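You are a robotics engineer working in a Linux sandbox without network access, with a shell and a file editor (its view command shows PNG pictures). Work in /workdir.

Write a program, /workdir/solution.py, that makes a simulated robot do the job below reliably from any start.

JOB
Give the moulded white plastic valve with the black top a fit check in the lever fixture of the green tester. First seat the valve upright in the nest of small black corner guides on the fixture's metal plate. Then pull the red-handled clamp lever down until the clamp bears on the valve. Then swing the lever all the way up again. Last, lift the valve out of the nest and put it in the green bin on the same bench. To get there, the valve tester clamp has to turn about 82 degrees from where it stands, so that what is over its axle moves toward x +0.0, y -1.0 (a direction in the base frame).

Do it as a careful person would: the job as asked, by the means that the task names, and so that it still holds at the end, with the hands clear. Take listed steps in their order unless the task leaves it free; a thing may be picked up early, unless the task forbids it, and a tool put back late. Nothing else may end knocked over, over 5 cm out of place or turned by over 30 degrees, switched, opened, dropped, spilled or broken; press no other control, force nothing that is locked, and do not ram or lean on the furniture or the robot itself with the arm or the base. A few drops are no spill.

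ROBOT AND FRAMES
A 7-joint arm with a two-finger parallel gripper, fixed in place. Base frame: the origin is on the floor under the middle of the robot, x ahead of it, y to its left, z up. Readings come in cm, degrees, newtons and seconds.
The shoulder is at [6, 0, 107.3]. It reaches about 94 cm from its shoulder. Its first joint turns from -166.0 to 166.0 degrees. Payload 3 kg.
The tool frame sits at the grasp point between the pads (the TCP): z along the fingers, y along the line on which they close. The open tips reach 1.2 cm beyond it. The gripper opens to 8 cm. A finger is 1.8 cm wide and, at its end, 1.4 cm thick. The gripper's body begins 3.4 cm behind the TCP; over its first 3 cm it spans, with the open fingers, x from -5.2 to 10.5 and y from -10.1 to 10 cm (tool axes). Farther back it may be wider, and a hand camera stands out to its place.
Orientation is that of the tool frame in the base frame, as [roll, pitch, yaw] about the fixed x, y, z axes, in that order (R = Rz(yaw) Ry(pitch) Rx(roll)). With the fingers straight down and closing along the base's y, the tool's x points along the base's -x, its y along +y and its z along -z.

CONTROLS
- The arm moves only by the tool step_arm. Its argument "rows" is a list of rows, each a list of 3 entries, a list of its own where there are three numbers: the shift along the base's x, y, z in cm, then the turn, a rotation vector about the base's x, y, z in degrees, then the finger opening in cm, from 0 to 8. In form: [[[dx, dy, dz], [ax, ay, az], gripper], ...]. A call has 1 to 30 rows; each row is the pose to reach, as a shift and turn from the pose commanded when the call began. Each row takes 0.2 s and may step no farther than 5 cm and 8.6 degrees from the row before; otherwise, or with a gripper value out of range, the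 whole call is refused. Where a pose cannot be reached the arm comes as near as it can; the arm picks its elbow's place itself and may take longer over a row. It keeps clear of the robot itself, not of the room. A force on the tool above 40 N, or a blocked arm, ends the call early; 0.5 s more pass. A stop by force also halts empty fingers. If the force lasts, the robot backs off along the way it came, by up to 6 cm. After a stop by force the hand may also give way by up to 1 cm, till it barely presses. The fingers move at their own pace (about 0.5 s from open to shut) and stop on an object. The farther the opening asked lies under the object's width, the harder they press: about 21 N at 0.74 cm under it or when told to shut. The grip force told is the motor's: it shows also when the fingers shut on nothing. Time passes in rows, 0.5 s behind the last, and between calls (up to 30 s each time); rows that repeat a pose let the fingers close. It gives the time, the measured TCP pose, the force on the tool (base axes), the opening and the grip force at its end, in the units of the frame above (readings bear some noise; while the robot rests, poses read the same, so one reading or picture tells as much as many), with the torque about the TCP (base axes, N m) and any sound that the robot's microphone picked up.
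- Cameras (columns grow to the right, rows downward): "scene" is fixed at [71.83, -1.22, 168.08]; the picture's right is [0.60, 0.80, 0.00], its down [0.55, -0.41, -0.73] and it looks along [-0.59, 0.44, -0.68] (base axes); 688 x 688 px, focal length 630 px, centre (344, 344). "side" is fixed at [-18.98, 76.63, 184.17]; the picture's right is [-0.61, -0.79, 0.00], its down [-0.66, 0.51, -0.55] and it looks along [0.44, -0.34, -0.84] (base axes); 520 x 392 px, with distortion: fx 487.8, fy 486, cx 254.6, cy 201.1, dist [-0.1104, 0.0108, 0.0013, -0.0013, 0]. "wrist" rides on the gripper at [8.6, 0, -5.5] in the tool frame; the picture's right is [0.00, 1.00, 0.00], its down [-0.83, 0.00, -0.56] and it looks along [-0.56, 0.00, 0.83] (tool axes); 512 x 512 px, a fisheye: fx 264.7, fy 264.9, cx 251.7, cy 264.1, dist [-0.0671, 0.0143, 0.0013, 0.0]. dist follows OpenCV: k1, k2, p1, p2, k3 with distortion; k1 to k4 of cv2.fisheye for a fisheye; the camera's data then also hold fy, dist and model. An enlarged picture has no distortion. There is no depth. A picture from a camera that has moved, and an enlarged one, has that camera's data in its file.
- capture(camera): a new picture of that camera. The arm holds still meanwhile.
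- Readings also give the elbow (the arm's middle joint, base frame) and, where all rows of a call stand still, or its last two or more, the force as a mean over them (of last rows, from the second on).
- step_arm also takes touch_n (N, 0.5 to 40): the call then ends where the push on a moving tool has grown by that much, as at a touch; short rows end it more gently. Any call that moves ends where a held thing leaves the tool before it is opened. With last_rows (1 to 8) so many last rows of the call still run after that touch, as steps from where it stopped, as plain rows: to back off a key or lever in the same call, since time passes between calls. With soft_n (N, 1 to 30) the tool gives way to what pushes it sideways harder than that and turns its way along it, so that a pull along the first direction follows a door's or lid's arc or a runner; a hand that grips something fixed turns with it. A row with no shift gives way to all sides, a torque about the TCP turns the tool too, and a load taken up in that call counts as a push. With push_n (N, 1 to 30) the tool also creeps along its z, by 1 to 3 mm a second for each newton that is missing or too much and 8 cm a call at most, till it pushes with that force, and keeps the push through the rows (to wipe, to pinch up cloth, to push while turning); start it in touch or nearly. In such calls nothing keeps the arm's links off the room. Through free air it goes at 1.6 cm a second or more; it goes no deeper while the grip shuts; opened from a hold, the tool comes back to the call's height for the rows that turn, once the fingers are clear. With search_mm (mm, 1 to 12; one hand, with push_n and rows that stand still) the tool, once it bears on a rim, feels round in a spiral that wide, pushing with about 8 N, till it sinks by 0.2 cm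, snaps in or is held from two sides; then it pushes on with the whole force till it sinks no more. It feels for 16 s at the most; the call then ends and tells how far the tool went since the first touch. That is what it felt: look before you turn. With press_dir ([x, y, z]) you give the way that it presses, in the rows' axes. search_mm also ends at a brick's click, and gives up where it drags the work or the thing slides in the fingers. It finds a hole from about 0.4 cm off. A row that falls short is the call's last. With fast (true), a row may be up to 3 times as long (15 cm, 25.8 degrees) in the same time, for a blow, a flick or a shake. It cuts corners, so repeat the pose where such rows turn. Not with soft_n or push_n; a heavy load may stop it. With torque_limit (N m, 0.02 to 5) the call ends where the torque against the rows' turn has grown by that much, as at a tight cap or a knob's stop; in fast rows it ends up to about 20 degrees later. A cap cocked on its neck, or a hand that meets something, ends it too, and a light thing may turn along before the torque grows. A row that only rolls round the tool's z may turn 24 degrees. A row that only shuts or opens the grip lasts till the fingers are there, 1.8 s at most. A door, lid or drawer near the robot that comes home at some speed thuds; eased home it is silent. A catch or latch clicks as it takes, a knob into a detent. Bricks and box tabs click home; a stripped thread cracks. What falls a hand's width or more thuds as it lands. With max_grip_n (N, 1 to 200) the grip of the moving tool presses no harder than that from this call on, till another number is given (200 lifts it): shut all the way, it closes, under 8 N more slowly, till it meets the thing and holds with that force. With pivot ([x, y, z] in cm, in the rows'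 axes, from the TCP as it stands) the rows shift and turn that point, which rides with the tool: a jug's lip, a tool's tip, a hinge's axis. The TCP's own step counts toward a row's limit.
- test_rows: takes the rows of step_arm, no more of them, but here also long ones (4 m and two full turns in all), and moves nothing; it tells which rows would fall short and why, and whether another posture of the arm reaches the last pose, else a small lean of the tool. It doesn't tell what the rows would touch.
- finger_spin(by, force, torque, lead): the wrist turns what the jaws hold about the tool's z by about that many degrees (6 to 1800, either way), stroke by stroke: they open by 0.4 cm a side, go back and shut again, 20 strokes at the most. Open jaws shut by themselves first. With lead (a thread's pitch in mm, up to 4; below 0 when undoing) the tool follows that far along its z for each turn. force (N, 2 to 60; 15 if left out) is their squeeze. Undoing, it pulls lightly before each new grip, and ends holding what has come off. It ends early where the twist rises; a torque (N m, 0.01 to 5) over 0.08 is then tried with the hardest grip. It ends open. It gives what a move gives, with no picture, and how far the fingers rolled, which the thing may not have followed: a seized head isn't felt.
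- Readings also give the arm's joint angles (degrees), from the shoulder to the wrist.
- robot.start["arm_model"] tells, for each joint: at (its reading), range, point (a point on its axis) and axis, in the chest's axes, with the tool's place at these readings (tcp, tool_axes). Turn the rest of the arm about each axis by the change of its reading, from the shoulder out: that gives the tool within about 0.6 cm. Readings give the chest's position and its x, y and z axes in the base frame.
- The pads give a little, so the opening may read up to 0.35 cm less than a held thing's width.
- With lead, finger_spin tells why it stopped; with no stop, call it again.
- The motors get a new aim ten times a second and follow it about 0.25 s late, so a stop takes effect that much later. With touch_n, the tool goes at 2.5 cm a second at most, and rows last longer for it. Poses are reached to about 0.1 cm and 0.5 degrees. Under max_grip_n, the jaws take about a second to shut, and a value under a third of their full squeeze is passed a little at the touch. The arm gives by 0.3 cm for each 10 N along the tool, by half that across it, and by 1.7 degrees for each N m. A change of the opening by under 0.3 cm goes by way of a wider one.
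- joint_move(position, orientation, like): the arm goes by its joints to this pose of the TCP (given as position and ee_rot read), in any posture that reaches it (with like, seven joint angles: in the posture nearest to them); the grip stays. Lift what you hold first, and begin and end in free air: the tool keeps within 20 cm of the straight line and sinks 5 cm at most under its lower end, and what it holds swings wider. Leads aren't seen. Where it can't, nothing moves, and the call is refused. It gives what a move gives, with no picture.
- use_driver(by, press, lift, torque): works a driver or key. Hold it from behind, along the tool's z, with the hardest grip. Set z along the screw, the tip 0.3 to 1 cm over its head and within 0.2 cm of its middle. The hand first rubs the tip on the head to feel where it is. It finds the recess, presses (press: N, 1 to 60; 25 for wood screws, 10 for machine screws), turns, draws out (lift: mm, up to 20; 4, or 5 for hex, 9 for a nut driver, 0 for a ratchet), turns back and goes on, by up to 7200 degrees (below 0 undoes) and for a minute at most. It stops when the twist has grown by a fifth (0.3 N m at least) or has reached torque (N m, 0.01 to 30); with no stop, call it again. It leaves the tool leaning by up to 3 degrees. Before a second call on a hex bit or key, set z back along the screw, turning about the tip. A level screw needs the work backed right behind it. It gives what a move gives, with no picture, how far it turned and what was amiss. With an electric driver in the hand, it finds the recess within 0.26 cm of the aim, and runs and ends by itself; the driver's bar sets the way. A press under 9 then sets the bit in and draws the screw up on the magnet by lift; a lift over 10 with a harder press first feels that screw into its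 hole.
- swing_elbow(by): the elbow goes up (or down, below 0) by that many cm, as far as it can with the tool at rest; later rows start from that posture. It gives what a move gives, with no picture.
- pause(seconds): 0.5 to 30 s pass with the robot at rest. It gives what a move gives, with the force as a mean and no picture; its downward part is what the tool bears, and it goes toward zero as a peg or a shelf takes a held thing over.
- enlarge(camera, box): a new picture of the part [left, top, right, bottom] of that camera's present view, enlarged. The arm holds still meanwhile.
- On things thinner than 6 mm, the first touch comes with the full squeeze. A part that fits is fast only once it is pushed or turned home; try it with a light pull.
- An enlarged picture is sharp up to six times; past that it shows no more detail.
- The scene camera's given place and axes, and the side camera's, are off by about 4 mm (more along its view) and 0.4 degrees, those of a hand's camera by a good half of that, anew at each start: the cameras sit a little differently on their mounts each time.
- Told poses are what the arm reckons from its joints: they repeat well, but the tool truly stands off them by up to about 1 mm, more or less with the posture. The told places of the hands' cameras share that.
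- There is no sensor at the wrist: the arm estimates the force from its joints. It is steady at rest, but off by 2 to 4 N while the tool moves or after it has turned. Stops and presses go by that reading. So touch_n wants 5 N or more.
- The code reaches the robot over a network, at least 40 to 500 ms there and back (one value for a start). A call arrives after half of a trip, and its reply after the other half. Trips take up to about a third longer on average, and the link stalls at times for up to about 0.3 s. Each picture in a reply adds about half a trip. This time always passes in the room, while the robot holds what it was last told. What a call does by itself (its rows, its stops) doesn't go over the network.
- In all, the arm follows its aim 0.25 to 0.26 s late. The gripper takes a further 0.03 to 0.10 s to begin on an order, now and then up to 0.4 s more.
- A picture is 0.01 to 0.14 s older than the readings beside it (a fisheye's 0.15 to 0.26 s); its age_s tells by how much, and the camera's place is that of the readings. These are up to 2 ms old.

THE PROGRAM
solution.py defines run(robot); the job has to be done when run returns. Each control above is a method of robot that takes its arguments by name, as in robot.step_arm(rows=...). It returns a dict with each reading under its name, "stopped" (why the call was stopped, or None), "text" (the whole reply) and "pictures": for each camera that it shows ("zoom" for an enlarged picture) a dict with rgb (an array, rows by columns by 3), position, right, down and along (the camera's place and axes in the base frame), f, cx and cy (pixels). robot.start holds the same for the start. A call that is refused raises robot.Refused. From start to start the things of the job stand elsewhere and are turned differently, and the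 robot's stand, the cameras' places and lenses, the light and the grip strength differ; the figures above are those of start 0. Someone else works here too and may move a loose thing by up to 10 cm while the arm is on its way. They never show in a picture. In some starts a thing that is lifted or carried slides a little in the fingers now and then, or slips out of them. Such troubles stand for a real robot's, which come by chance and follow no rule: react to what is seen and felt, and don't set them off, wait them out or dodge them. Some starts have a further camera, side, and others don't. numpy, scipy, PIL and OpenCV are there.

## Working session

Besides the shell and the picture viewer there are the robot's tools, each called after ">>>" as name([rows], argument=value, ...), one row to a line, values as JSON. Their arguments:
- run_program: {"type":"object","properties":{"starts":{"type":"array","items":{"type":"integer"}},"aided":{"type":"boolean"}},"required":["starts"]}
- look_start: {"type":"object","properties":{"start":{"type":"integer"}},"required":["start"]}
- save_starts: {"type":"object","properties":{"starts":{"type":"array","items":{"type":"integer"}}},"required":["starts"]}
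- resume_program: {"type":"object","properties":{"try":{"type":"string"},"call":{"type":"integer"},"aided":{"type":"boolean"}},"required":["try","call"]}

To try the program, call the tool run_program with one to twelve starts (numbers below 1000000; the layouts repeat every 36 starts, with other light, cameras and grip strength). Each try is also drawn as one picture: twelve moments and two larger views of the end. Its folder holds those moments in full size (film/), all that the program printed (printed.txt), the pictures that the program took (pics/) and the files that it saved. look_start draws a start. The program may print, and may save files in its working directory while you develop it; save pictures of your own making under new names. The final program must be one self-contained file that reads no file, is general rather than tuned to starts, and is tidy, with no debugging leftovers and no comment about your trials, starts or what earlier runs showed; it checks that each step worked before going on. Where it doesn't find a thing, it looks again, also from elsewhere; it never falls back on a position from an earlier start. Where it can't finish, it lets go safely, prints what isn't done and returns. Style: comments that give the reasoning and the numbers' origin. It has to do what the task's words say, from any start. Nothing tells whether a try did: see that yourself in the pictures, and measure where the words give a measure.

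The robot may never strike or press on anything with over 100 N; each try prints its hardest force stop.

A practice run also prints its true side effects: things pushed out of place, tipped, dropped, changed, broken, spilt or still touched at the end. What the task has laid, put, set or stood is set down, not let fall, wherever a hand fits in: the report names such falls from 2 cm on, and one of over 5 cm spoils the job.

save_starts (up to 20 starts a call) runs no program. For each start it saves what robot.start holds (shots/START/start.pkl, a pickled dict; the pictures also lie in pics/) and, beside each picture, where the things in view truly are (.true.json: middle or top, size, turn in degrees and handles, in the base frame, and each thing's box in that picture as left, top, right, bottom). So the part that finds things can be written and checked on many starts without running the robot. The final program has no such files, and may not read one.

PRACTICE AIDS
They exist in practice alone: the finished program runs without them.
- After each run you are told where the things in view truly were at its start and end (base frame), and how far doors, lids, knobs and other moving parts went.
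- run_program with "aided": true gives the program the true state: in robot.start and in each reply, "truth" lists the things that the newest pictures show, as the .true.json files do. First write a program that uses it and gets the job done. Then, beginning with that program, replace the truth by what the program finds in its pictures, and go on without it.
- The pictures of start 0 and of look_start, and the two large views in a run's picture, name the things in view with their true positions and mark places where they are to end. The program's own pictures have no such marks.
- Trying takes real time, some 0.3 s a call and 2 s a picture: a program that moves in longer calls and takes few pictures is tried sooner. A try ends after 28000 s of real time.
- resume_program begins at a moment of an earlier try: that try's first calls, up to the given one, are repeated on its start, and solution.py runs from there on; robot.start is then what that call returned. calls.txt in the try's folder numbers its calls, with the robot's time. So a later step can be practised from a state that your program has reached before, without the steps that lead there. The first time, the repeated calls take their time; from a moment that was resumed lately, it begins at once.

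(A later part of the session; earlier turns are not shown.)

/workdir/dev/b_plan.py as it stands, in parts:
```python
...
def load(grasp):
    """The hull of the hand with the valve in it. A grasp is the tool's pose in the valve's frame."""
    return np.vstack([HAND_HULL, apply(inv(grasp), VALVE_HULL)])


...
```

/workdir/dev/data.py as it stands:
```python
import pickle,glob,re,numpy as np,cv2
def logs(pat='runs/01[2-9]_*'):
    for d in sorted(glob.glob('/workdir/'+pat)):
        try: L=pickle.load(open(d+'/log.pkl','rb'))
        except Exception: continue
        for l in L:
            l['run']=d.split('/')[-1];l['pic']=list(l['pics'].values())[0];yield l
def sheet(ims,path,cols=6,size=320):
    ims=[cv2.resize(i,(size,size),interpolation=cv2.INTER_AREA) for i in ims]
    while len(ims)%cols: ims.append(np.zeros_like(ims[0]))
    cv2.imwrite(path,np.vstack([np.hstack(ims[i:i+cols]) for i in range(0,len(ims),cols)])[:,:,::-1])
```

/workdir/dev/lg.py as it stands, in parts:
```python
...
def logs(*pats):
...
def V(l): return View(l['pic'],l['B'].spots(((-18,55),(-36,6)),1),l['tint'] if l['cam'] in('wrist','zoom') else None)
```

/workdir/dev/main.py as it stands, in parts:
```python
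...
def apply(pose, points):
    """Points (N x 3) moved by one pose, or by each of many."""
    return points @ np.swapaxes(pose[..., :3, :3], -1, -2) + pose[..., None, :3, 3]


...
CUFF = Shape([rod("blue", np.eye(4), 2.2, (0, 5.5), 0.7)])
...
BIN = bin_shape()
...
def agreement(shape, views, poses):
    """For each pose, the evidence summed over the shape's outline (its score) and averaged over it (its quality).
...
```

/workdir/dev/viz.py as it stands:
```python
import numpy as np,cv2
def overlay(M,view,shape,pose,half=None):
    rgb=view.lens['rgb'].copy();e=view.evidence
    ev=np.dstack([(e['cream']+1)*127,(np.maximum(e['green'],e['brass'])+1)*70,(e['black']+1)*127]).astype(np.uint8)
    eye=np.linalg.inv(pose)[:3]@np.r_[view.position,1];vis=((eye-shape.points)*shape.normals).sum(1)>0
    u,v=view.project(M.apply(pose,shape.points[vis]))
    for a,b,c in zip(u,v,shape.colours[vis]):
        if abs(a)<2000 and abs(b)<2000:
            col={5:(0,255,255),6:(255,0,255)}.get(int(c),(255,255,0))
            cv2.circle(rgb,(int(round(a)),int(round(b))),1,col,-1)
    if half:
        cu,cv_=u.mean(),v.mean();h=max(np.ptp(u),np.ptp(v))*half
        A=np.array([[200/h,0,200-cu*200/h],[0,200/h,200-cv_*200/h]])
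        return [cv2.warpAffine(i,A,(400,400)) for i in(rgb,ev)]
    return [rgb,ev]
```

```bash
cd /workdir && cat dev/c_job.py; cat dev/z_debug.py
```

```text
# ---------------------------------------------------------------- the job
STEPS = ["seat the valve in the nest", "pull the clamp down on it", "swing the lever up", "put the valve in the bin"]
# Places to look from, in the nest frame. The first shows the whole work area; the others are nearer its ends.
OUTLOOKS = [shift(8, -22, 32) @ hand(), shift(-4, -26, 24) @ hand(), shift(32, -26, 28) @ hand()]
AT_NEST = shift(0, -9, 15) @ hand(LEAN)  # all four guides are in view from here
GRIP_RADIUS = 18.3                       # from the lever's axle: the outer part of the red handle
ATTEMPTS = 12                            # for each move of the valve, regrips and slips included


def both_ways(pose):
    """Turned by half about its own z, the valve grips and fits alike, and the bin looks nearly alike."""
    return [pose, pose @ turn("z", 180)]


class Job:
    def __init__(self, robot):
        self.robot, self.arm = robot, Arm(robot)
        self.mount = self.arm.pose, View(robot.start["pictures"]["wrist"])
        self.bench = self.tint = None
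        self.valve = None      # its pose, while it is known to stand free
        self.grasp = None      # the tool's pose in its frame, while it is in the fingers
        self.angle = LEVER_UP  # the lever's, as last seen or felt
        self.done = 0          # how many of the steps

    # ------------------------------------------------ looking
    def view(self, picture, tint=None):
        return View(picture, self.bench and self.bench.spots(((-18, 55), (-36, 6)), 1), tint)

    def look(self, camera="wrist"):
        picture = self.robot.capture(camera=camera)["pictures"][camera]
        return self.view(picture, self.tint if camera == "wrist" else None)

    def zoom(self, point, radius):
        """The hand camera's enlarged picture of what lies within the radius of the point."""
        tool, camera = self.mount  # the camera rides on the tool, so its first picture serves to aim it
        point = apply(tool @ inv(self.arm.pose), np.array([point]))
        centre = np.ravel(camera.project(point))
        half = radius * camera.lens["f"] / norm(point - camera.position)
        box = np.clip(np.r_[centre - half, centre + half], 0, [camera.width, camera.height] * 2)
        if min(box[2:] - box[:2]) < half:
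            return self.look()
        return self.view(self.robot.enlarge(camera="wrist", box=[int(b) for b in box])["pictures"]["zoom"], self.tint)

    def find_fixture(self):
        """Roughly in the first pictures, then from above, then close up."""
        # The fixture faces the robot, give or take, and is within its reach.
        guesses = [shift(x, y, BENCH_Z + PLATE) @ turn("z", yaw) for x, y in grid((-84, 96), (-90, 90), 6)
                   for yaw in range(0, 360, 30)
                   if 40 < np.hypot(x - SHOULDER_X, y) < 90 and abs(wrap(bearing(x, y) - yaw)) < 80]
        views = [View(picture) for picture in self.robot.start["pictures"].values()]
        for swing in (-35, 70, None):
            nest, match = fit(TESTER, views, guesses, (4, 4, 0), (0, 0, 12), keep=60)
            if match > SEEN:
                break
            if swing is None:
                raise Trouble("the tester is not to be seen")
            # Swinging about the shoulder gives the hand camera a new view and takes the arm out of the others'.
            self.arm.follow(shift(SHOULDER_X) @ turn("z", swing) @ shift(-SHOULDER_X) @ self.arm.pose)
            views = [self.look(camera) for camera in self.robot.start["pictures"]]
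        self.bench = Bench(nest)
        if not self.arm.reaches(nest @ OUTLOOKS[0]):
            self.arm.unwind()
        for outlook in OUTLOOKS:
            if self.fit_nest(self.survey(outlook), slack=2.5):
                self.travel(self.bench.nest @ AT_NEST)
                if self.fit_nest(self.zoom(self.bench.nest[:3, 3], 11), slack=1.0):
                    return
        raise Trouble("the nest is not to be seen")

    def fit_nest(self, view, slack):
        guesses = [self.bench.nest @ shift(x, y) @ turn("z", yaw * slack)
                   for x, y in grid((-slack, slack), (-slack, slack), slack / 4) for yaw in (-2, 0, 2)]
        nest, match = fit(NEST, [view], guesses, (0.3, 0.3, 0), (0, 0, 2), keep=6, rounds=12)
        if match > 0.2:  # the guides are thin, and blur from afar
            self.bench.nest = nest
        return match > 0.2

    def survey(self, outlook):
        """Go to the outlook and find the bin and the cuff from there."""
        self.travel(self.bench.nest @ outlook)
        self.tint = None
        view = self.look()
        self.tint = view.tint
        self.find_loose_things([view], gain=0)
        return view

    def find_loose_things(self, views, gain):
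        """Someone may have moved the bin or the cuff. In views where the hand hides a part of them, a new place
        counts only if it matches better than the old one by the gain."""
        for name, shape, step, yaws in (("bin", BIN, 5, range(0, 360, 45)), ("cuff", CUFF, 2, [0])):
            old = getattr(self.bench, name)
            to_beat = SEEN if old is None or not gain else max(SEEN, quality(shape, views, old) + gain)
            if to_beat < 0.9:
                guesses = [shift(*spot) @ turn("z", yaw) for spot in self.bench.spots(WORK_AREA, step) for yaw in yaws]
                new, _ = fit(shape, views, guesses, (step / 2, step / 2, 0), (0, 0, 15), keep=8, rounds=6)
                new, match = fit(shape, views, both_ways(new), (1, 1, 0), (0, 0, 4), rounds=8)
                if match > to_beat:
                    setattr(self.bench, name, new)

    def sight_valve(self, point):
        """Look closely for the valve about this point; whether it is there."""
        views, settle = [self.zoom(point, 9)], self.bench.floors().settle
        guesses = [shift(point[0] + x, point[1] + y) @ turn("z", yaw) @ rest
                   for x, y in grid((-2, 2), (-2, 2), 2) for yaw in range(0, 360, 30) for rest in RESTS]
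        valve, match = fit(VALVE, views, guesses, (1, 1, 0), (0, 0, 12), settle, keep=30)
        # It may also lean on something; that is believed only if it explains the picture clearly better.
        leaning, leaning_match = fit(VALVE, views, both_ways(valve), (0.7, 0.7, 0), (15, 15, 10), settle)
        if leaning_match > match + 0.1:
            valve, match = leaning, leaning_match
        self.valve = valve if match > SEEN else None
        return match > SEEN

    def search_valve(self):
        """From each outlook in turn, look closely at the three places where most cream and black meet."""
        spots = np.vstack([self.bench.spots(area, 1) for area in (WORK_AREA, ((-19, 10), (-7, 5)))]) + (0, 0, FOOT)
        for outlook in OUTLOOKS:
            view = self.survey(outlook)
            # The blur is about the coil's half width in pixels, as seen from there.
            cream, black = (cv2.GaussianBlur(view.evidence[name].clip(0), (0, 0), 10) for name in ("cream", "black"))
            ranked = spots[np.argsort(-view.read(np.minimum(cream, black), spots[None])[0])]
            for _ in range(3):
                if self.sight_valve(ranked[0]):
                    return
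                ranked = ranked[norm(ranked - ranked[0], axis=1) > 6]
        raise Trouble("the valve is not to be seen")

    def check_grasp(self, view):
        """The valve may slide or swing between the pads. Its coil is as dark as they are, which blunts the fit, so
        a change is believed only if it matches clearly better than any shift within the camera's own error."""
        tool = self.arm.pose
        expected = tool @ inv(self.grasp)
        _, to_beat = fit(VALVE, [view], both_ways(expected), (0.1, 0.1, 0.1), (0, 0, 0), rounds=6)
        valve, match = fit(VALVE, [view], both_ways(expected), (0.5, 0.2, 0.5), (0, 8, 0), axes=tool[:3, :3])
        if match > max(0.7, to_beat + 0.1):
            valve = min(both_ways(valve), key=lambda pose: norm(between(pose, expected)[1]))
            aside = between(valve, expected)[0] @ tool[:3, 1]  # the pads keep it centred between them
            self.grasp = inv(moved(valve, aside * tool[:3, 1])) @ tool

    def seated(self):
        """Seen from where the nest was measured, so that the camera's own error drops out: upright, along the
        nest, and within the 0.8 of play that the guides leave it."""
        seat = self.bench.nest @ shift(z=FOOT)
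        self.travel(self.bench.nest @ AT_NEST)
        return self.sight_valve(seat[:3, 3]) and any(near(self.valve, pose, 0.7, 8) for pose in both_ways(seat))

    def binned(self):
        """Seen from above, with the hand clear: its centre is within the walls and under the rim."""
        self.search_valve()
        return inside((inv(self.bench.bin) @ self.valve)[:3, 3], ((-6, 6), (-9, 9), (0, 5)))

    # ------------------------------------------------ choosing how to take the valve and where to put it
    def nest_places(self):
        """Poses for the valve, each with a cost."""
        return [(0, pose) for pose in both_ways(self.bench.nest @ shift(z=FOOT))]

    def bin_places(self):
        return [(abs(y), self.bench.bin @ shift(0, y, BIN_FLOOR[2] + FOOT) @ turn("z", yaw))
                for y in (0, -2.5, 2.5) for yaw in range(0, 360, 20)]

    def free_places(self):
        """Upright in front of the plate, where every grasp has room and is within reach."""
        return [(np.hypot(x + 2, y + 21) / 3, self.bench.nest @ shift(x, y, FOOT - PLATE) @ turn("z", yaw))
                for x, y in grid((-12, 8), (-26, -21), 5) for yaw in range(0, 360, 30)]

    def best_places(self, places, grasp, tool, maps):
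        """The six cheapest places that have room for the hand. A hand turned far against the arm comes near the
        joints' limits, and the farther it has to turn from `tool`, the longer the valve is in the air."""
        costs, places = map(np.array, zip(*places))
        puts = places @ grasp
        twists = np.array([twist(put) for put in puts])
        costs = (costs + tightness(maps, raised(places, MARGINS[0] + 0.5), VALVE_HULL) + tightness(maps, puts, HAND_HULL)
                 + (twists / 100) ** 2 + abs(twists - twist(tool)) / 100)
        return [(costs[i], places[i]) for i in np.argsort(costs)[:6] if np.isfinite(costs[i])]

    def choose_grasp(self, places):
        """The cheapest grasp that has room and is within reach, both at the valve and at one of the places."""
        maps, choices = self.bench.maps(), []
        for cost, grasp in GRASPS:
            pick = self.valve @ grasp
            cost += tightness(maps, [pick, pick @ shift(z=-3), standoff(pick)], HAND_HULL).max() + (twist(pick) / 100) ** 2
            if np.isfinite(cost):
                choices += [(cost + more, grasp, place) for more, place in self.best_places(places, grasp, pick, maps)]
        for _, grasp, place in sorted(choices, key=lambda choice: choice[0])[:80]:
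            pick, put = self.valve @ grasp, place @ grasp
            if self.arm.reaches(standoff(pick), pick, way_out(pick)[1], way_out(put)[1], put, standoff(put)):
                return grasp
        return None

    def choose_place(self, places):
        """The same for the valve as it sits in the fingers now."""
        for _, place in self.best_places(places, self.grasp, self.arm.pose, self.bench.maps()):
            put = place @ self.grasp
            if self.arm.reaches(way_out(put)[1], put, standoff(put)):
                return place
        return None

    # ------------------------------------------------ moving the valve
    def travel(self, pose):
        """With the hand empty."""
        self.arm.opening = OPEN
        if not near(self.arm.pose, pose, 0.3, 1):
            if not self.arm.follow(*self.bench.route(self.arm.pose, pose, HAND_HULL, self.valve)):
                raise Trouble(f"the arm did not get through ({self.arm.stopped or 'out of reach'})")

    def holding(self):
        return self.grasp is not None and 2.4 < self.arm.width < 4.2  # the coil or the body, either way round

    def pick(self, grasp):
        """False if the valve is not where it was taken to be, or the fingers did not get it."""
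        arm, expected = self.arm, self.valve
        self.travel(standoff(expected @ grasp))
        if not self.sight_valve(expected[:3, 3]):
            return False
        for valve in both_ways(self.valve):
            if near(valve, expected, 1.2, 15):
                if arm.follow(standoff(valve @ grasp), valve @ grasp, step=1.0, touch_n=10):
                    arm.fingers(0)
                    self.grasp = grasp
                self.valve = None
                if self.holding() and arm.follow(*way_out(arm.pose)):
                    return True
                self.let_go()
        return False

    def carry(self, places):
        """Take the valve to one of the places and lower it till it stands there. The way is made in legs of about
        12 cm, with a look after each; False if the valve is lost, or no place is left to go to."""
        arm = self.arm
        for _ in range(16):
            place = self.choose_place(places()) if self.holding() else None
            if place is None:
                return False
            put = place @ self.grasp
            low, over = way_out(put)
            if near(arm.pose, over, 0.6, 3):
                # The foot meets its support 1.2 below `low`; a touch sooner than that is something else.
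                if arm.follow(over, low, step=1.0, touch_n=8):
                    arm.feel(raised(put, -1.2), force=6)
                if near(arm.pose, put, 1.3, 5):
                    return self.holding()
                arm.follow(over)
            else:
                route = self.bench.route(arm.pose, over, load(self.grasp))
                if not arm.follow(*(route[:9] if len(route) > 12 else route)):
                    return False
            if self.holding():
                views = [self.look(), self.look("scene")]
                self.check_grasp(views[0])
                self.find_loose_things(views, gain=0.2)
        return False

    def let_go(self):
        """Open the hand and draw it back; a valve still in it is first lowered onto what is under it."""
        arm = self.arm
        if self.holding():
            drop = self.bench.floors().rise(arm.pose @ inv(self.grasp), VALVE_HULL)
            if drop < -1.4:
                arm.feel(raised(arm.pose, drop - 1), force=6)
            self.valve = arm.pose @ inv(self.grasp)
        self.grasp = None
        arm.fingers(OPEN)
        arm.follow(standoff(arm.pose))

    def bring(self, places, arrived):
        """Move the valve till it has been set down in one of the places, not dropped there, and is seen to stay."""
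        for _ in range(ATTEMPTS):
            if self.valve is None:
                self.search_valve()
            # Where no one grasp serves both ends, the valve is stood up on the bench and taken anew.
            for goal in (places, self.free_places):
                grasp = self.choose_grasp(goal())
                if grasp is not None:
                    break
            else:
                raise Trouble("the valve lies where the hand cannot take it")
            if self.pick(grasp):
                placed = self.carry(goal)
                if not placed and self.holding():
                    self.carry(self.free_places)
                self.let_go()
                if placed and goal is places and arrived():
                    return
        raise Trouble("the valve did not get there")

    # ------------------------------------------------ working the lever
    def on_handle(self, angle, radius=GRIP_RADIUS, aside=0.0):
        """The fingers pinch the handle from its sides and let it turn between the pads. While the lever is up, a
        lean of 30 keeps the wrist from under the shelf; less of it, lower down, folds the arm less."""
        point = (lever(angle) @ shift(aside, -radius))[:3, 3]
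        return self.bench.nest @ shift(*point) @ hand(np.interp(angle, (0, LEVER_UP), (22, 30)))

    def off_handle(self):
        return moved(self.on_handle(self.angle) @ shift(z=-5), -3 * self.bench.nest[:3, 1])

    def sight_lever(self):
        """The picture gives the angle to about 2 degrees, so it overrules what is known only by more than 3."""
        angles = np.arange(-5, 95, 0.5)
        poses = [self.bench.nest @ lever(angle) for angle in angles]
        scores, matches = agreement(HANDLE, [self.look(), self.look("scene")], poses)
        best = scores.argmax()
        if matches[best] > SEEN and abs(angles[best] - self.angle) > 3:
            self.angle = angles[best]

    def has_handle(self):
        return 1.6 < self.arm.width < 2.8  # it is 2.2 thick

    def take_handle(self):
        self.travel(self.off_handle())
        self.sight_lever()
        if self.arm.follow(self.off_handle(), self.on_handle(self.angle), step=1.0, touch_n=10):
            self.arm.fingers(0, squeeze=20)  # light enough for the handle to turn between the pads

    def leave_handle(self):
        self.arm.fingers(OPEN)
        self.arm.follow(self.off_handle())
        self.sight_lever()

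    def feel_lever(self):
        """Note the lever's angle from where the hand is; the hand's place and the force in the lever's frame."""
        _, y, z = (inv(self.bench.nest @ PIVOT) @ self.arm.pose)[:3, 3]
        self.angle = np.degrees(np.arctan2(z, -y))
        frame = self.bench.nest @ lever(self.angle)
        return (inv(frame) @ self.arm.pose)[:3, 3], self.arm.force @ frame[:3, :3]

    def arc(self, by):
        """The way on by so many degrees. The axle is known to some millimetres only, so each arc begins where the
        hand is and yields to the strain on it: 0.02 cm per N, the arm's own give, beyond the reading's 4 N error."""
        place, force = self.feel_lever()
        aside, inward, _ = place + 0.02 * (force - np.clip(force, -4, 4))
        return [self.on_handle(self.angle + a, -inward, aside) for a in np.linspace(0, by, int(abs(by) / 4) + 2)[1:]]

    def swing(self, end):
        """Swing the lever toward this angle till it is stopped; False if the handle is lost or nothing stops it."""
        way = np.sign(end - LEVER_UP / 2)
        for _ in range(25):
            _, force = self.feel_lever()
            left = way * (end - self.angle)
            if not self.has_handle() or left < -5:
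                return False
            if way * force[2] < -8:  # more than the reading's error and the lever's friction together
                self.arm.rest(1.0)
                return True
            # The last 3 degrees go one at a time: against a stop, each adds about 7 N.
            self.arm.follow(*self.arc(way * np.clip(left - 3, 1, 18)), touch_n=25)
        return False

    def work_lever(self, end):
        """True if the lever has met a stop within 4 degrees of this angle."""
        for _ in range(3):
            if not self.has_handle():
                self.take_handle()
            if self.swing(end):
                return abs(self.angle - end) < 4
            self.leave_handle()
        return False

    def lower_lever(self):
        return self.work_lever(0)  # the clamp meets the valve's top with the lever about level

    def raise_lever(self):
        for _ in range(2):
            stopped = self.work_lever(LEVER_UP)
            self.leave_handle()
            if stopped and self.angle > LEVER_UP - 4:
                return
        raise Trouble("the lever does not go all the way up")

    # ------------------------------------------------ the steps in their order
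    def check_fit(self):
        """The clamp has borne on the valve if it was stopped there, and the valve was seated before and after."""
        for _ in range(3):
            self.done = 0
            self.bring(self.nest_places, self.seated)
            self.done = 1
            bore = self.lower_lever()
            self.done += bore
            self.raise_lever()
            if self.seated() and bore:
                self.done = 3
                return
        raise Trouble("the clamp does not come down on the valve")

    def store_valve(self):
        for outlook in OUTLOOKS:
            self.survey(outlook)
            if self.bench.bin is not None:
                self.bring(self.bin_places, self.binned)
                self.done = 4
                return
        raise Trouble("the bin is not to be seen")


def run(robot):
    job = Job(robot)
    try:
        job.find_fixture()
        job.check_fit()
        job.store_valve()
    except (Trouble, robot.Refused) as why:
        print(f"Stopped: {why}. Not done: {'; '.join(STEPS[job.done:])}.")
        job.let_go()


# ======== debug tail
import pickle, time
np.set_printoptions(precision=1, suppress=True)
_LOG, _T, _S, _P = [], {}, {"clock": 0}, []
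def _say(*a, loud=False):
    line = "%5.0f " % _S["clock"] + " ".join(("%.2f" % x if isinstance(x, (float, np.floating)) else str(x)) for x in a)
    _P.append(line)
    if loud: print(line)
class _Spy:
    def __init__(s, r): s.r, s.Refused, s.start = r, r.Refused, r.start; s.see(r.start)
    def see(s, r):
        _S["clock"] = r.get("clock", _S["clock"]); _S["text"] = r.get("text", "")
        for t in r.get("truth", []):
            if t.get("centre", [0, 0, 0])[2] < 125: _T[t["name"]] = t
    def __getattr__(s, n):
        def call(**k):
            r = getattr(s.r, n)(**k); s.see(r); j = _S.get("job")
            if n in ("capture", "enlarge"):
                import sys; tag = [f for f in (sys._getframe(i).f_code.co_name for i in range(2, 5)) if f not in ("w", "look", "zoom")][0]
                _LOG.append(dict(tag=tag, pics=r["pictures"], T=dict(_T), tool=j.arm.pose, tint=j.tint, grasp=j.grasp, clock=_S["clock"],
                                 bench=j.bench and (j.bench.nest, j.bench.bin, j.bench.cuff), valve=j.valve))
            elif n == "test_rows":
                if r.get("would fall short"): _say("  short", str(r["would fall short"])[:110])
            elif r.get("stopped") and "changed by" not in r["stopped"]: _say("STOP", r["stopped"][:60], np.array(r["position"]), loud=True)
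            return r
        return call
def _loc(j, p):
    if p is None: return None
    l = inv(j.bench.nest) @ p
    return "%s yaw %.0f tilt %.0f" % (l[:3, 3], np.degrees(np.arctan2(l[1, 0], l[0, 0])), np.degrees(np.arccos(np.clip(l[2, 2], -1, 1))))
def _err(p, name, key="centre", sym=180):
    t = _T.get(name)
    if not t or p is None: return ""
    return "err %s %.0f" % ((p[:3, 3] - t[key])[:2], (np.degrees(np.arctan2(p[1, 0], p[0, 0])) - t["yaw"] + sym / 2) % sym - sym / 2) + (" ttilt %s" % t["tilt"] if t.get("tilt") else "")
def _wrap(name, after):
    f = getattr(Job, name)
    def w(j, *a, **k):
        _S["q"] = []; _S["g"] = j.grasp
        r = f(j, *a, **k); after(j, r, *a); return r
    setattr(Job, name, w)
_fit = fit
def fit(*a, **k):
    r = _fit(*a, **k); _S.setdefault("q", []).append(round(float(r[1]), 2)); _S["fit"] = r[0]; return r
def _g(g):
    z = g[:3, 2]; side = np.degrees(np.arctan2(-g[1, 1], -g[0, 1])); zl = turn("z", -side)[:3, :3] @ z
    return "side %.0f lean %.0f at %s" % (side, np.degrees(np.arctan2(zl[1], -zl[2])), g[:3, 3])
def _held(j, r, *a):
    t = _T.get("solenoid valve"); c = inv(j.arm.pose); f = min(both_ways(_S["fit"]), key=lambda p: norm(between(p, j.arm.pose @ inv(j.grasp))[1]))
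    _say("held", _S["q"], "fit", (c @ f)[:3, 3], _g(inv(f) @ j.arm.pose)[:18], "true", t and apply(c, np.array([t["centre"]]))[0], t and t["tilt"], "tcp", _loc(j, j.arm.pose)[:20], "ADOPTED" if j.grasp is not _S["g"] else "", loud=j.grasp is not _S["g"])
def _loose(j, r, *a):
    b = j.bench; now = (b.bin, b.cuff); old = _S.get("loose", (None, None)); _S["loose"] = now
    mv = any(o is not None and norm(between(o, n)[0]) > 1.5 for o, n in zip(old, now))
    if mv or len(a[0]) == 1 or any(o is not n for o, n in zip(old, now)):
        _say("loose", _S["q"][1::2], "bin", _loc(j, b.bin), _err(b.bin, "parts bin", sym=360), "cuff", b.cuff is not None and (inv(b.nest) @ b.cuff)[:2, 3], "MOVED" * mv, loud=mv)
_wrap("fit_nest", lambda j, r, *a: _say("nest", _S["q"], _err(j.bench.nest, "valve tester nest", "top", 360)))
_wrap("find_loose_things", _loose)
_wrap("sight_valve", lambda j, r, *a: _say("valve", _S["q"], _loc(j, j.valve), _err(j.valve, "solenoid valve"), loud=j.valve is None or j.valve[2, 2] < .99))
_wrap("check_grasp", _held)
_wrap("choose_grasp", lambda j, r, *a: _say("grasp", r is not None and (_g(r), round(twist(j.valve @ r))), len(a[0]), loud=r is None or "lean 14 " not in _g(r)))
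_wrap("pick", lambda j, r, *a: _say("pick", r, j.arm.width, loud=not r))
_wrap("carry", lambda j, r, *a: _say("carry", r, j.arm.width, _loc(j, j.arm.pose)[:22], j.arm.force, loud=not r))
_wrap("sight_lever", lambda j, r, *a: _say("lever", j.angle, _T.get("valve tester clamp", {}).get("now")))
_wrap("arc", lambda j, r, *a: _say("  arc", j.angle, a[0], *j.feel_lever(), j.arm.width))
_wrap("swing", lambda j, r, *a: _say("swing", r, j.angle, j.feel_lever()[1], j.arm.width, j.arm.joints.round(), loud=not r))
_wrap("seated", lambda j, r, *a: _say("seated", r, loud=not r))
_wrap("binned", lambda j, r, *a: _say("binned", r, loud=not r))
_follow = Arm.follow
def _f(a, *w, **k):
    r = _follow(a, *w, **k)
    if not r and not a.stopped: _say("SHORT", a.joints.round(), _S["text"][:0], between(a.pose, w[-1])[0], loud=True)
    return r
Arm.follow = _f
_wrap("survey", lambda j, r, *a: _say("joints", j.arm.joints.round()))
_init, _run = Job.__init__, run
def _newinit(j, r): _S["job"] = j; _init(j, r)
Job.__init__ = _newinit
def run(robot):
    t = time.process_time()
    try: _run(_Spy(robot))
    finally:
        _say("cpu", time.process_time() - t)
        pickle.dump(_LOG, open("log.pkl", "wb")); open("trace.txt", "w").write("\n".join(_P) + "\n")
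```

```bash
cd /workdir && ls runs | tail -12; for d in runs/018_*; do echo == $d; done; cat runs/018_*4/trace.txt 2>/dev/null | cut -c1-170 | grep -v "  arc" | head -120
```

```text
014_start79
015_start2
015_start71
016_start24
016_start79
017_start79
018_start21
018_start25
018_start26
018_start33
018_start4
018_start71
== runs/018_start21
== runs/018_start25
== runs/018_start26
== runs/018_start33
== runs/018_start4
== runs/018_start71
    9 loose [0.9, 0.78] bin [  9.8 -25.   -2. ] yaw -46 tilt 0 err [ 0.2 -0.1] -1 cuff [ -6.4 -25.2] 
    9 joints [  0. -20.   6. 122.   2.  78. -36.]
    9 nest [0.45] err [ 0.1 -0.3] -0
   15 nest [0.64] err [ 0.1 -0.2] -0
   20 loose [0.91, 0.85] bin [  8.  -25.7  -2. ] yaw -50 tilt 0 err [ 0.2 -0.1] -1 cuff [ -8.2 -24.9] 
   20 joints [  1. -17.   5. 119.   2.  78. -40.]
   20 valve [0.64, 0.65] [-15.9 -24.8   1.3] yaw -84 tilt 0 err [ 0.3 -0.2] -0
   20 grasp ('side -0 lean 14 at [0.  0.  1.5]', -76) 2
   30 valve [0.73, 0.73] [-16.2 -24.9   1.3] yaw -84 tilt 0 err [ 0.1 -0.1] 0
   38 pick True 3.19
   41 held [0.9, 0.92] fit [ 0.2 -0.   1.6] side -0 lean 15 at true [0.4 0.  1.5] 0 tcp [-12.1 -14.7   6.8]  
   41 loose [0.72] bin [ 11.4 -26.6  -2. ] yaw 40 tilt 0 err [ 2.  -3.2] 89 cuff [ -8.2 -24.9] MOVED
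   46 held [0.85, 0.85] fit [ 0.3 -0.1  1.4] side -0 lean 14 at true [0.4 0.  1.4] 0 tcp [-4.6 -6.   7.5] yaw 
   46 loose [0.07, 0.34] bin [ 11.4 -26.6  -2. ] yaw 40 tilt 0 err [ 2.  -3.2] 89 cuff [-20.8  -6.4] MOVED
   51 held [0.88, 0.89] fit [ 0.3 -0.2  1.5] side -0 lean 14 at true [0.4 0.1 1.4] 0 tcp [-0.  -0.4  8.1] yaw 
   57 carry True 3.19 [ 0.  -0.   4.8] yaw - [1.3 1.2 0.4]
   62 valve [0.81, 0.81] [0.2 0.  3.3] yaw -1 tilt 0 err [ 0.2 -0. ] -1
   62 seated True
   68 lever 85.00 85.00
   94 swing True 0.19 [-5.7 -1.4 11.8] 2.18 [-53.   0.  75. 144.  28.  18. -48.]
  115 swing True 85.64 [ -4.6  -2.1 -19.2] 2.18 [-92. -20. 111. 106.  42.  44. -45.]
  118 lever 85.64 85.00
  123 valve [0.83, 0.83] [0.3 0.1 3.3] yaw -1 tilt 0 err [ 0.3 -0.1] -1
  123 seated True
  128 loose [0.93, 0.84] bin [  8.  -25.7  -2. ] yaw -50 tilt 0 err [ 0.2 -0.1] -1 cuff [ -8.1 -24.9] MOVED
  128 joints [-52. -27.  48. 118.  20.  82. -55.]
  128 grasp ('side -0 lean 14 at [0.  0.  1.5]', 19) 54
  135 valve [0.8, 0.81] [0.2 0.1 3.3] yaw 1 tilt 0 err [ 0.3 -0.1] 1
  143 pick True 3.19
  146 STOP stopped in row 10: the held thing left the tool; the command [55.3 19.4 94.6]
  146 carry False 0.00 [  0.2 -10.2   7.6] ya [0.7 1.5 0.4]
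  152 loose [0.92, 0.83] bin [  8.  -25.7  -2. ] yaw -50 tilt 0 err [ 0.2 -0.1] -1 cuff [ -8.1 -24.9] 
  152 joints [-50. -27.  47. 119.  20.  81. -55.]
  152 valve [0.74, 0.74] [ 0.3 -3.9  3.3] yaw -2 tilt 0 err [ 0.2 -0.1] 1
  152 grasp ('side -0 lean 14 at [0.  0.  1.5]', 19) 54
  160 valve [0.8, 0.81] [ 0.3 -3.9  3.3] yaw -3 tilt 0 err [ 0.2 -0. ] 0
  168 pick True 3.19
  170 held [0.9, 0.87] fit [ 0.5 -0.2  1.3] side -0 lean 11 at true [ 0.5 -0.   1.4] 0 tcp [  0.  -16.    7.3]  
  176 held [0.88, 0.91] fit [ 0.4 -0.   1.5] side -0 lean 16 at true [0.5 0.1 1.4] 1 tcp [  7.6 -26.1   6.3]  
  181 carry True 3.19 [  8.1 -25.7   3.1] ya [ 4.   0.6 -1. ]
  188 loose [0.8, 0.83] bin [  8.  -25.7  -2. ] yaw -50 tilt 0 err [ 0.2 -0.2] 0 cuff [ -8.1 -24.9] 
  188 joints [-45. -25.  43. 119.  17.  80. -53.]
  188 valve [0.85, 0.86] [  8.1 -25.5   1.6] yaw -50 tilt 0 err [0.3 0. ] -0
  188 binned True
  188 cpu 34.14
```

```bash
cd /workdir && cat dev/lg.py; ls dev
```

```text
import sys,time,pickle,glob; sys.path.insert(0,'/workdir/dev')
import main as M
from main import *
from data import sheet
from viz import overlay
np.set_printoptions(precision=2,suppress=True,linewidth=200)
def P(t,dz=0,key='centre'): return shift(*t[key])@turn('z',t.get('yaw',0))@shift(z=dz)
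def logs(*pats):
    for pat in pats:
      for d in sorted(glob.glob('/workdir/runs/'+pat)):
        try: L=pickle.load(open(d+'/log.pkl','rb'))
        except Exception: continue
        for l in L:
            if 'bench' not in l: break
            l['run']=d.split('/')[-1];l['cam'],l['pic']=list(l['pics'].items())[0]
            if l['bench']:
                l['B']=B=Bench(l['bench'][0]);B.bin,B.cuff=l['bench'][1:]
            yield l
def V(l): return View(l['pic'],l['B'].spots(((-18,55),(-36,6)),1),l['tint'] if l['cam'] in('wrist','zoom') else None)
a_see.py
aided1.py
b_plan.py
base.py
c_job.py
collect.py
data.py
e1.py
e2.py
e3.py
e4.py
e5.py
e6.py
kin.py
lg.py
main.py
mont.py
p1.py
p2.py
t1.py
t2.py
t3.py
t4.py
t5.py
t6.py
t7.py
tools.py
viz.py
z_debug.py
```

```bash
cd /workdir && cat > dev/e7.py <<'E'
from lg import *
ims=[]
for l in logs('018_start4'):
    if l['tag']=='carry' and l['clock']<50:
        v=V(l); t=l['T']['parts bin']
        print(l['clock'],l['cam'],agreement(BIN,[v],[l['B'].bin]).ravel(), agreement(CUFF,[v],[l['B'].cuff]).ravel())
        ims.append(overlay(M,v,BIN,l['B'].bin,.7))
sheet(ims,'/workdir/o.png',2,600)
E
cd dev && python e7.py
```

```text
41.2 wrist [0.12 0.48] [0.1  0.84]
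41.2 scene [-0.01 -0.92] [0.   0.42]
46.5 wrist [0.03 0.07] [0. 0.]
46.5 scene [0.   0.29] [0.   0.66]Traceback (most recent call last):
  File "/workdir/dev/e7.py", line 8, in <module>
    sheet(ims,'/workdir/o.png',2,600)
    ~~~~~^^^^^^^^^^^^^^^^^^^^^^^^^^^^
  File "/workdir/dev/data.py", line 9, in sheet
    ims=[cv2.resize(i,(size,size),interpolation=cv2.INTER_AREA) for i in ims]
         ~~~~~~~~~~^^^^^^^^^^^^^^^^^^^^^^^^^^^^^^^^^^^^^^^^^^^^
cv2.error: OpenCV(4.12.0) :-1: error: (-5:Bad argument) in function 'resize'
> Overload resolution failed:
>  - src is not a numpy array, neither a scalar
>  - Expected Ptr<cv::UMat> for argument 'src'
```

View /workdir/o.png

```text
The path /workdir/o.png does not exist. Please provide a valid path.
```

```bash
cd /workdir && cat dev/viz.py dev/data.py | head -50; cat dev/e6.py
```

```text
import numpy as np,cv2
def overlay(M,view,shape,pose,half=None):
    rgb=view.lens['rgb'].copy();e=view.evidence
    ev=np.dstack([(e['cream']+1)*127,(np.maximum(e['green'],e['brass'])+1)*70,(e['black']+1)*127]).astype(np.uint8)
    eye=np.linalg.inv(pose)[:3]@np.r_[view.position,1];vis=((eye-shape.points)*shape.normals).sum(1)>0
    u,v=view.project(M.apply(pose,shape.points[vis]))
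    for a,b,c in zip(u,v,shape.colours[vis]):
        if abs(a)<2000 and abs(b)<2000:
            col={5:(0,255,255),6:(255,0,255)}.get(int(c),(255,255,0))
            cv2.circle(rgb,(int(round(a)),int(round(b))),1,col,-1)
    if half:
        cu,cv_=u.mean(),v.mean();h=max(np.ptp(u),np.ptp(v))*half
        A=np.array([[200/h,0,200-cu*200/h],[0,200/h,200-cv_*200/h]])
        return [cv2.warpAffine(i,A,(400,400)) for i in(rgb,ev)]
    return [rgb,ev]
import pickle,glob,re,numpy as np,cv2
def logs(pat='runs/01[2-9]_*'):
    for d in sorted(glob.glob('/workdir/'+pat)):
        try: L=pickle.load(open(d+'/log.pkl','rb'))
        except Exception: continue
        for l in L:
            l['run']=d.split('/')[-1];l['pic']=list(l['pics'].values())[0];yield l
def sheet(ims,path,cols=6,size=320):
    ims=[cv2.resize(i,(size,size),interpolation=cv2.INTER_AREA) for i in ims]
    while len(ims)%cols: ims.append(np.zeros_like(ims[0]))
    cv2.imwrite(path,np.vstack([np.hstack(ims[i:i+cols]) for i in range(0,len(ims),cols)])[:,:,::-1])
import sys; sys.path.insert(0,'dev')
from lg import *
class A: pass
n=0
for l in logs(*sys.argv[1:]):
    if l['tag'] in('carry','check_grasp') and l['cam']=='wrist' and l['T']['solenoid valve']['tilt']<2:
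        G=P(l['T']['solenoid valve']);v=V(l);out=[]
        G=min(both_ways(G),key=lambda p:norm(between(p,l['tool']@inv(l['grasp']))[1]))
        for name,D in(('0',np.eye(4)),('z1',shift(z=-1)),('x1',shift(x=1)),('r15',turn('y',15)),('r-15',turn('y',-15))):
            j=Job.__new__(Job);j.arm=A();j.arm.pose=l['tool'];j.grasp=g=inv(G)@l['tool']@inv(D)
            j.check_grasp(v);d,r=between(G,l['tool']@inv(j.grasp));out.append('%s %s%.1f/%2.0f'%(name,'*' if j.grasp is not g else ' ',norm(d),norm(r)))
        print(l['run'],round(l['clock']),' | '.join(out))
```

```bash
cd /workdir/dev && sed -i 's/ims.append(overlay(M,v,BIN,l\[.B.\].bin,.7))/ims+=overlay(M,v,BIN,l["B"].bin)[:1]/' e7.py && python e7.py
```

```text
41.2 wrist [0.12 0.48] [0.1  0.84]
41.2 scene [-0.01 -0.92] [0.   0.42]
46.5 wrist [0.03 0.07] [0. 0.]
46.5 scene [0.   0.29] [0.   0.66]
```

View /workdir/o.png

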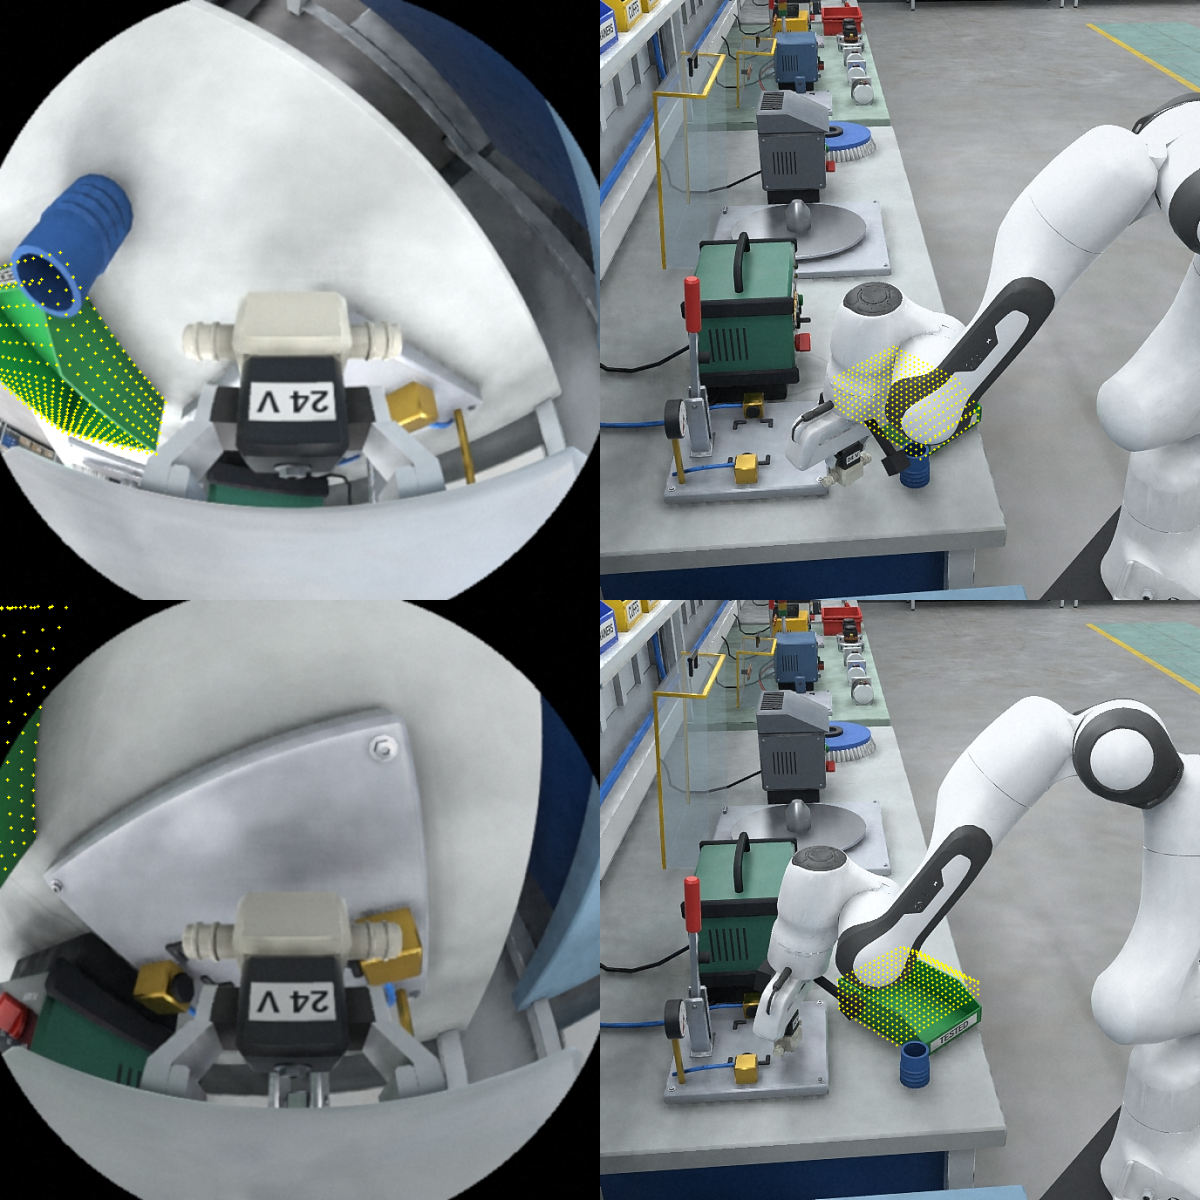

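```bash
cd /workdir && ls shots/4 shots/4/pics; ls runs/018_start4; cat > dev/e8.py <<'E'
import pickle,glob,json,numpy as np,re
np.set_printoptions(precision=1,suppress=True)
for d in sorted(glob.glob('/workdir/runs/0*')):
    try: L=pickle.load(open(d+'/log.pkl','rb'))
    except Exception: continue
    n=int(d.split('start')[-1]); T0={}
    for f in glob.glob(f'/workdir/shots/{n}/pics/*.true.json'):
        j=json.load(open(f))
        for t in (j if isinstance(j,list) else j.get('things',[])): T0[t['name']]=t
    out=[]
    last={k:np.array(v['centre']) for k,v in T0.items() if 'centre' in v}
    for l in L:
        T=l.get('T') or {}
        for k,t in T.items():
            if 'centre' not in t or 'clamp' in k: continue
            c=np.array(t['centre'])
            if k in last and np.linalg.norm(c-last[k])>1:
                if 'valve' not in k or not any(o[0]=='solenoid valve' for o in out): out.append((k,round(l.get('clock',-1)),l.get('tag'),c-last[k]))
            last[k]=c
    print(d.split('/')[-1],out)
E
python dev/e8.py
```

```text
shots/4:
pics
start.pkl

shots/4/pics:
000_scene.json
000_scene.png
000_scene.true.json
000_side.json
000_side.png
000_side.true.json
000_wrist.json
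000_wrist.png
000_wrist.true.json
calls.txt
film
film.png
log.pkl
pics
printed.txt
solution.py
trace.txt
006_start0 []
006_start13 []
006_start17 []
006_start26 []
006_start28 []
006_start29 []
006_start4 []
006_start5 []
007_start0 []
007_start26 []
012_start12 [('solenoid valve', -1, 'held', array([-7.1, 30.8,  3.3]))]
012_start25 [('solenoid valve', -1, 'lost', array([2.2, 2.7, 0. ])), ('cable offcut', -1, 'lost', array([ 0. , -6.9,  0. ]))]
012_start47 []
012_start6 [('solenoid valve', -1, 'held', array([-8.9, 26.2,  3.2]))]
013_start12 []
013_start47 []
013_start71 []
013_start79 []
014_start0 [('solenoid valve', -1, 'held', array([ 0.3, 32.7,  3.3]))]
014_start12 [('solenoid valve', -1, 'held', array([-7.1, 30.7,  3.3]))]
014_start47 [('solenoid valve', -1, 'held', array([-8.7, 35.1,  3.3]))]
014_start71 []
014_start79 [('solenoid valve', -1, 'held', array([ 3.9, 19.9,  3.3]))]
015_start2 [('solenoid valve', 44, 'check_grasp', array([11. , 12.1,  4.6]))]
015_start71 [('solenoid valve', 66, 'check_grasp', array([-4.2, 13.1,  4. ]))]
016_start24 [('solenoid valve', 40, 'carry', array([-10.4,   5. ,   3.9]))]
016_start79 [('solenoid valve', 54, 'carry', array([ 1.9, 10.8,  4.4]))]
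018_start21 [('cable offcut', 35, 'sight_valve', array([0. , 6.9, 0. ])), ('solenoid valve', 56, 'survey', array([5. , 0.9, 0. ])), ('cable offcut', 66, 'sight_valve', array([ 0. , -6.9,  0. ]))]
018_start25 []
018_start26 []
018_start33 [('solenoid valve', 38, 'carry', array([8.7, 7.8, 4.2]))]
018_start4 [('solenoid valve', 41, 'carry', array([10.1,  4.3,  4. ]))]
018_start71 [('solenoid valve', 62, 'carry', array([-4. ,  8.3,  3.7]))]
```

```bash
cd /workdir/dev && cat > e9.py <<'E'
from lg import *
seen={}
for l in logs('018_start21','018_start4','018_start33'):
    if not l['bench']: continue
    for k,t in l['T'].items():
        c=t.get('centre') or t.get('top')
        if c: seen.setdefault((l['run'],k),(apply(inv(l['B'].nest),np.array([c]))[0],t.get('size')))
for k,v in seen.items():
    if k[0].endswith('21') or 'cable' in k[1]: print(k,v)
E
python e9.py; grep -v "  arc" ../runs/018_start21/trace.txt | cut -c1-160 | head -50
```

```text
('018_start21', 'solenoid valve') (array([-16.94, -33.54,   1.3 ]), [8.4, 3.4, 6.6])
('018_start21', 'valve tester nest') (array([0.51, 0.04, 0.  ]), [10.0, 5.0])
('018_start21', 'valve tester clamp') (array([ 0.51,  6.54, 19.8 ]), None)
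('018_start21', 'parts bin') (array([ 19.27, -24.59,   1.  ]), [14.0, 20.0, 6.0])
('018_start21', 'solder station heat knob') (array([-54.3 ,  -3.89,   0.8 ]), None)
('018_start21', 'cable offcut') (array([-55.53, -28.79,  -1.6 ]), None)
('018_start21', 'solder station') (array([-49.49,   4.3 ,   4.8 ]), [21.0, 14.6, 13.5])
('018_start21', 'hose cuff') (array([-17.73, -24.94,   0.7 ]), [4.4, 4.3, 5.5])
('018_start21', 'valve tester left sealing cup') (array([-6.49,  0.05,  1.7 ]), None)
('018_start21', 'valve tester power switch') (array([17.19, -8.09,  8.  ]), None)
('018_start21', 'valve tester right sealing cup') (array([7.51, 0.03, 1.7 ]), None)
('018_start21', 'valve tester air dial') (array([24.99, -8.1 ,  8.  ]), None)
('018_start21', 'valve tester start button') (array([32.8 , -7.61,  8.  ]), None)
('018_start21', 'valve bench top drawer') (array([ 11.04, -16.09, -19.7 ]), None)
('018_start21', 'valve bench middle drawer') (array([ 11.04, -16.16, -32.2 ]), None)
('018_start4', 'cable offcut') (array([-56.16, -28.89,  -1.6 ]), None)
   12 loose [0.96, 0.99] bin [ 19.2 -24.2  -2. ] yaw 110 tilt 0 err [-0.   0.4] 0 cuff [-17.9 -24.6] 
   12 joints [ 80. -14. -20. 116.  -5.  78. -29.]
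   12 nest [0.57] err [-0.1  0.4] 0
   18 nest [0.71] err [-0.1  0.4] 0
   24 loose [0.95, 0.99] bin [ 18.7 -24.7  -2. ] yaw 110 tilt 0 err [-0.1  0.4] 0 cuff [-18.4 -25. ] 
   24 joints [ 81. -13. -22. 115.  -5.  78. -29.]
   24 valve [0.87, 0.86] [-17.4 -33.6   1.3] yaw 116 tilt 0 err [0.  0.4] -0
   24 grasp ('side 180 lean 14 at [0.  0.  1.5]', -60) 2
   35 valve [0.62, 0.64] [-17.2 -33.7   1.3] yaw 118 tilt 0 err [0.2 0.3] 1
   44 pick True 3.20
   47 STOP stopped in row 10: the held thing left the tool; the command [15.9 33.5 93.5]
   47 carry False 0.00 [ -9.1 -29.9   6.5] ya [-1.1  0.6 -2.3]
   56 loose [0.94, 0.99] bin [ 18.6 -24.7  -2. ] yaw 110 tilt 0 err [-0.2  0.4] 0 cuff [-18.4 -25.1] 
   56 joints [146. -47. -64. 112. -41.  93.  -1.]
   56 valve [0.83, 0.82] [-12.4 -32.7   1.3] yaw 122 tilt 0 err [-0.   0.4] 0
   56 grasp ('side 180 lean 14 at [0.  0.  1.5]', -46) 2
   66 valve [0.62, 0.64] [-12.2 -32.8   1.3] yaw 122 tilt 0 err [0.2 0.3] 0
   74 pick True 3.20
   78 held [0.83, 0.88] fit [0.  0.1 1.6] side 180 lean 29 a true [0.7 0.1 1.4] 0 tcp [ -8.4 -22.2   6.7]  
   78 loose [0.73] bin [ 19.2 -24.8  -2. ] yaw 110 tilt 0 err [0.4 0.3] 0 cuff [-18.4 -25.1] 
   83 held [0.83, 0.87] fit [0.1 0.3 1.5] side 180 lean 29 a true [0.7 0.1 1.3] 0 tcp [ -4.2 -11.4   7.4]  
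   83 loose [0.22, 0.36] bin [ 19.2 -24.8  -2. ] yaw 110 tilt 0 err [0.4 0.3] 0 cuff [-21.5 -11. ] MOVED
   88 held [0.82, 0.81] fit [0.3 0.3 1.2] side 180 lean 26 a true [0.7 0.1 1.4] 1 tcp [-0.  -0.5  8. ] yaw 
   94 carry True 3.20 [-0.  -0.   4.8] yaw - [ 0.3 -0.1 -0.7]
  100 valve [0.81, 0.83] [-0.2  0.3  3.3] yaw -177 tilt 0 err [-0.1  0.7] 2
  100 seated True
  105 lever 85.00 85.00
  132 swing True 1.73 [-0.2 -0.8 10.3] 2.18 [114.   7. -42. 136.  34.  21. -48.]
  152 swing True 85.21 [  0.7  -2.7 -11.1] 2.18 [111.  19. -43.  98.  32.  42. -36.]
  155 lever 85.21 85.00
  160 valve [0.82, 0.83] [-0.2  0.3  3.3] yaw -177 tilt 0 err [-0.1  0.6] 2
  160 seated True
  166 loose [0.96, 0.99] bin [ 18.8 -24.7  -2. ] yaw 110 tilt 0 err [-0.   0.4] 0 cuff [-18.4 -25.1] MOVED
  166 joints [110. -19. -46. 114. -13.  79. -22.]
  166 grasp ('side 180 lean 14 at [0.  0.  1.5]', 20) 54
  174 valve [0.78, 0.78] [-0.2  0.3  3.3] yaw -178 tilt 0 err [-0.1  0.6] 1
  182 pick True 3.20
  185 held [0.84, 0.88] fit [0.2 0.1 1.5] side 180 lean 28 a true [1.  0.1 1.3] 0 tcp [ -0.  -11.9   7.5]  
  190 held [0.85, 0.83] fit [0.6 0.2 1. ] side 180 lean 24 a true [1.  0.1 1.3] 0 tcp [  9.4 -18.6   9.8]  
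  196 held [0.84, 0.87] fit [0.4 0.1 1.3] side 180 lean 27 a true [1.  0.1 1.3] 0 tcp [ 18.6 -25.2   6.4]  
  202 carry True 3.20 [ 18.8 -24.6   3. ] ya [ 2.  -1.4 -1.2]
  209 loose [0.83, 0.99] bin [ 18.7 -24.7  -2. ] yaw 110 tilt 0 err [-0.1  0.4] 0 cuff [-18.3 -25.1] 
  209 joints [102. -16. -40. 114. -11.  78. -25.]
  209 valve [0.69, 0.69] [ 18.6 -24.9   1.6] yaw 170 tilt 0 err [0.  0.4] 0
  209 binned True
  209 cpu 35.29
```

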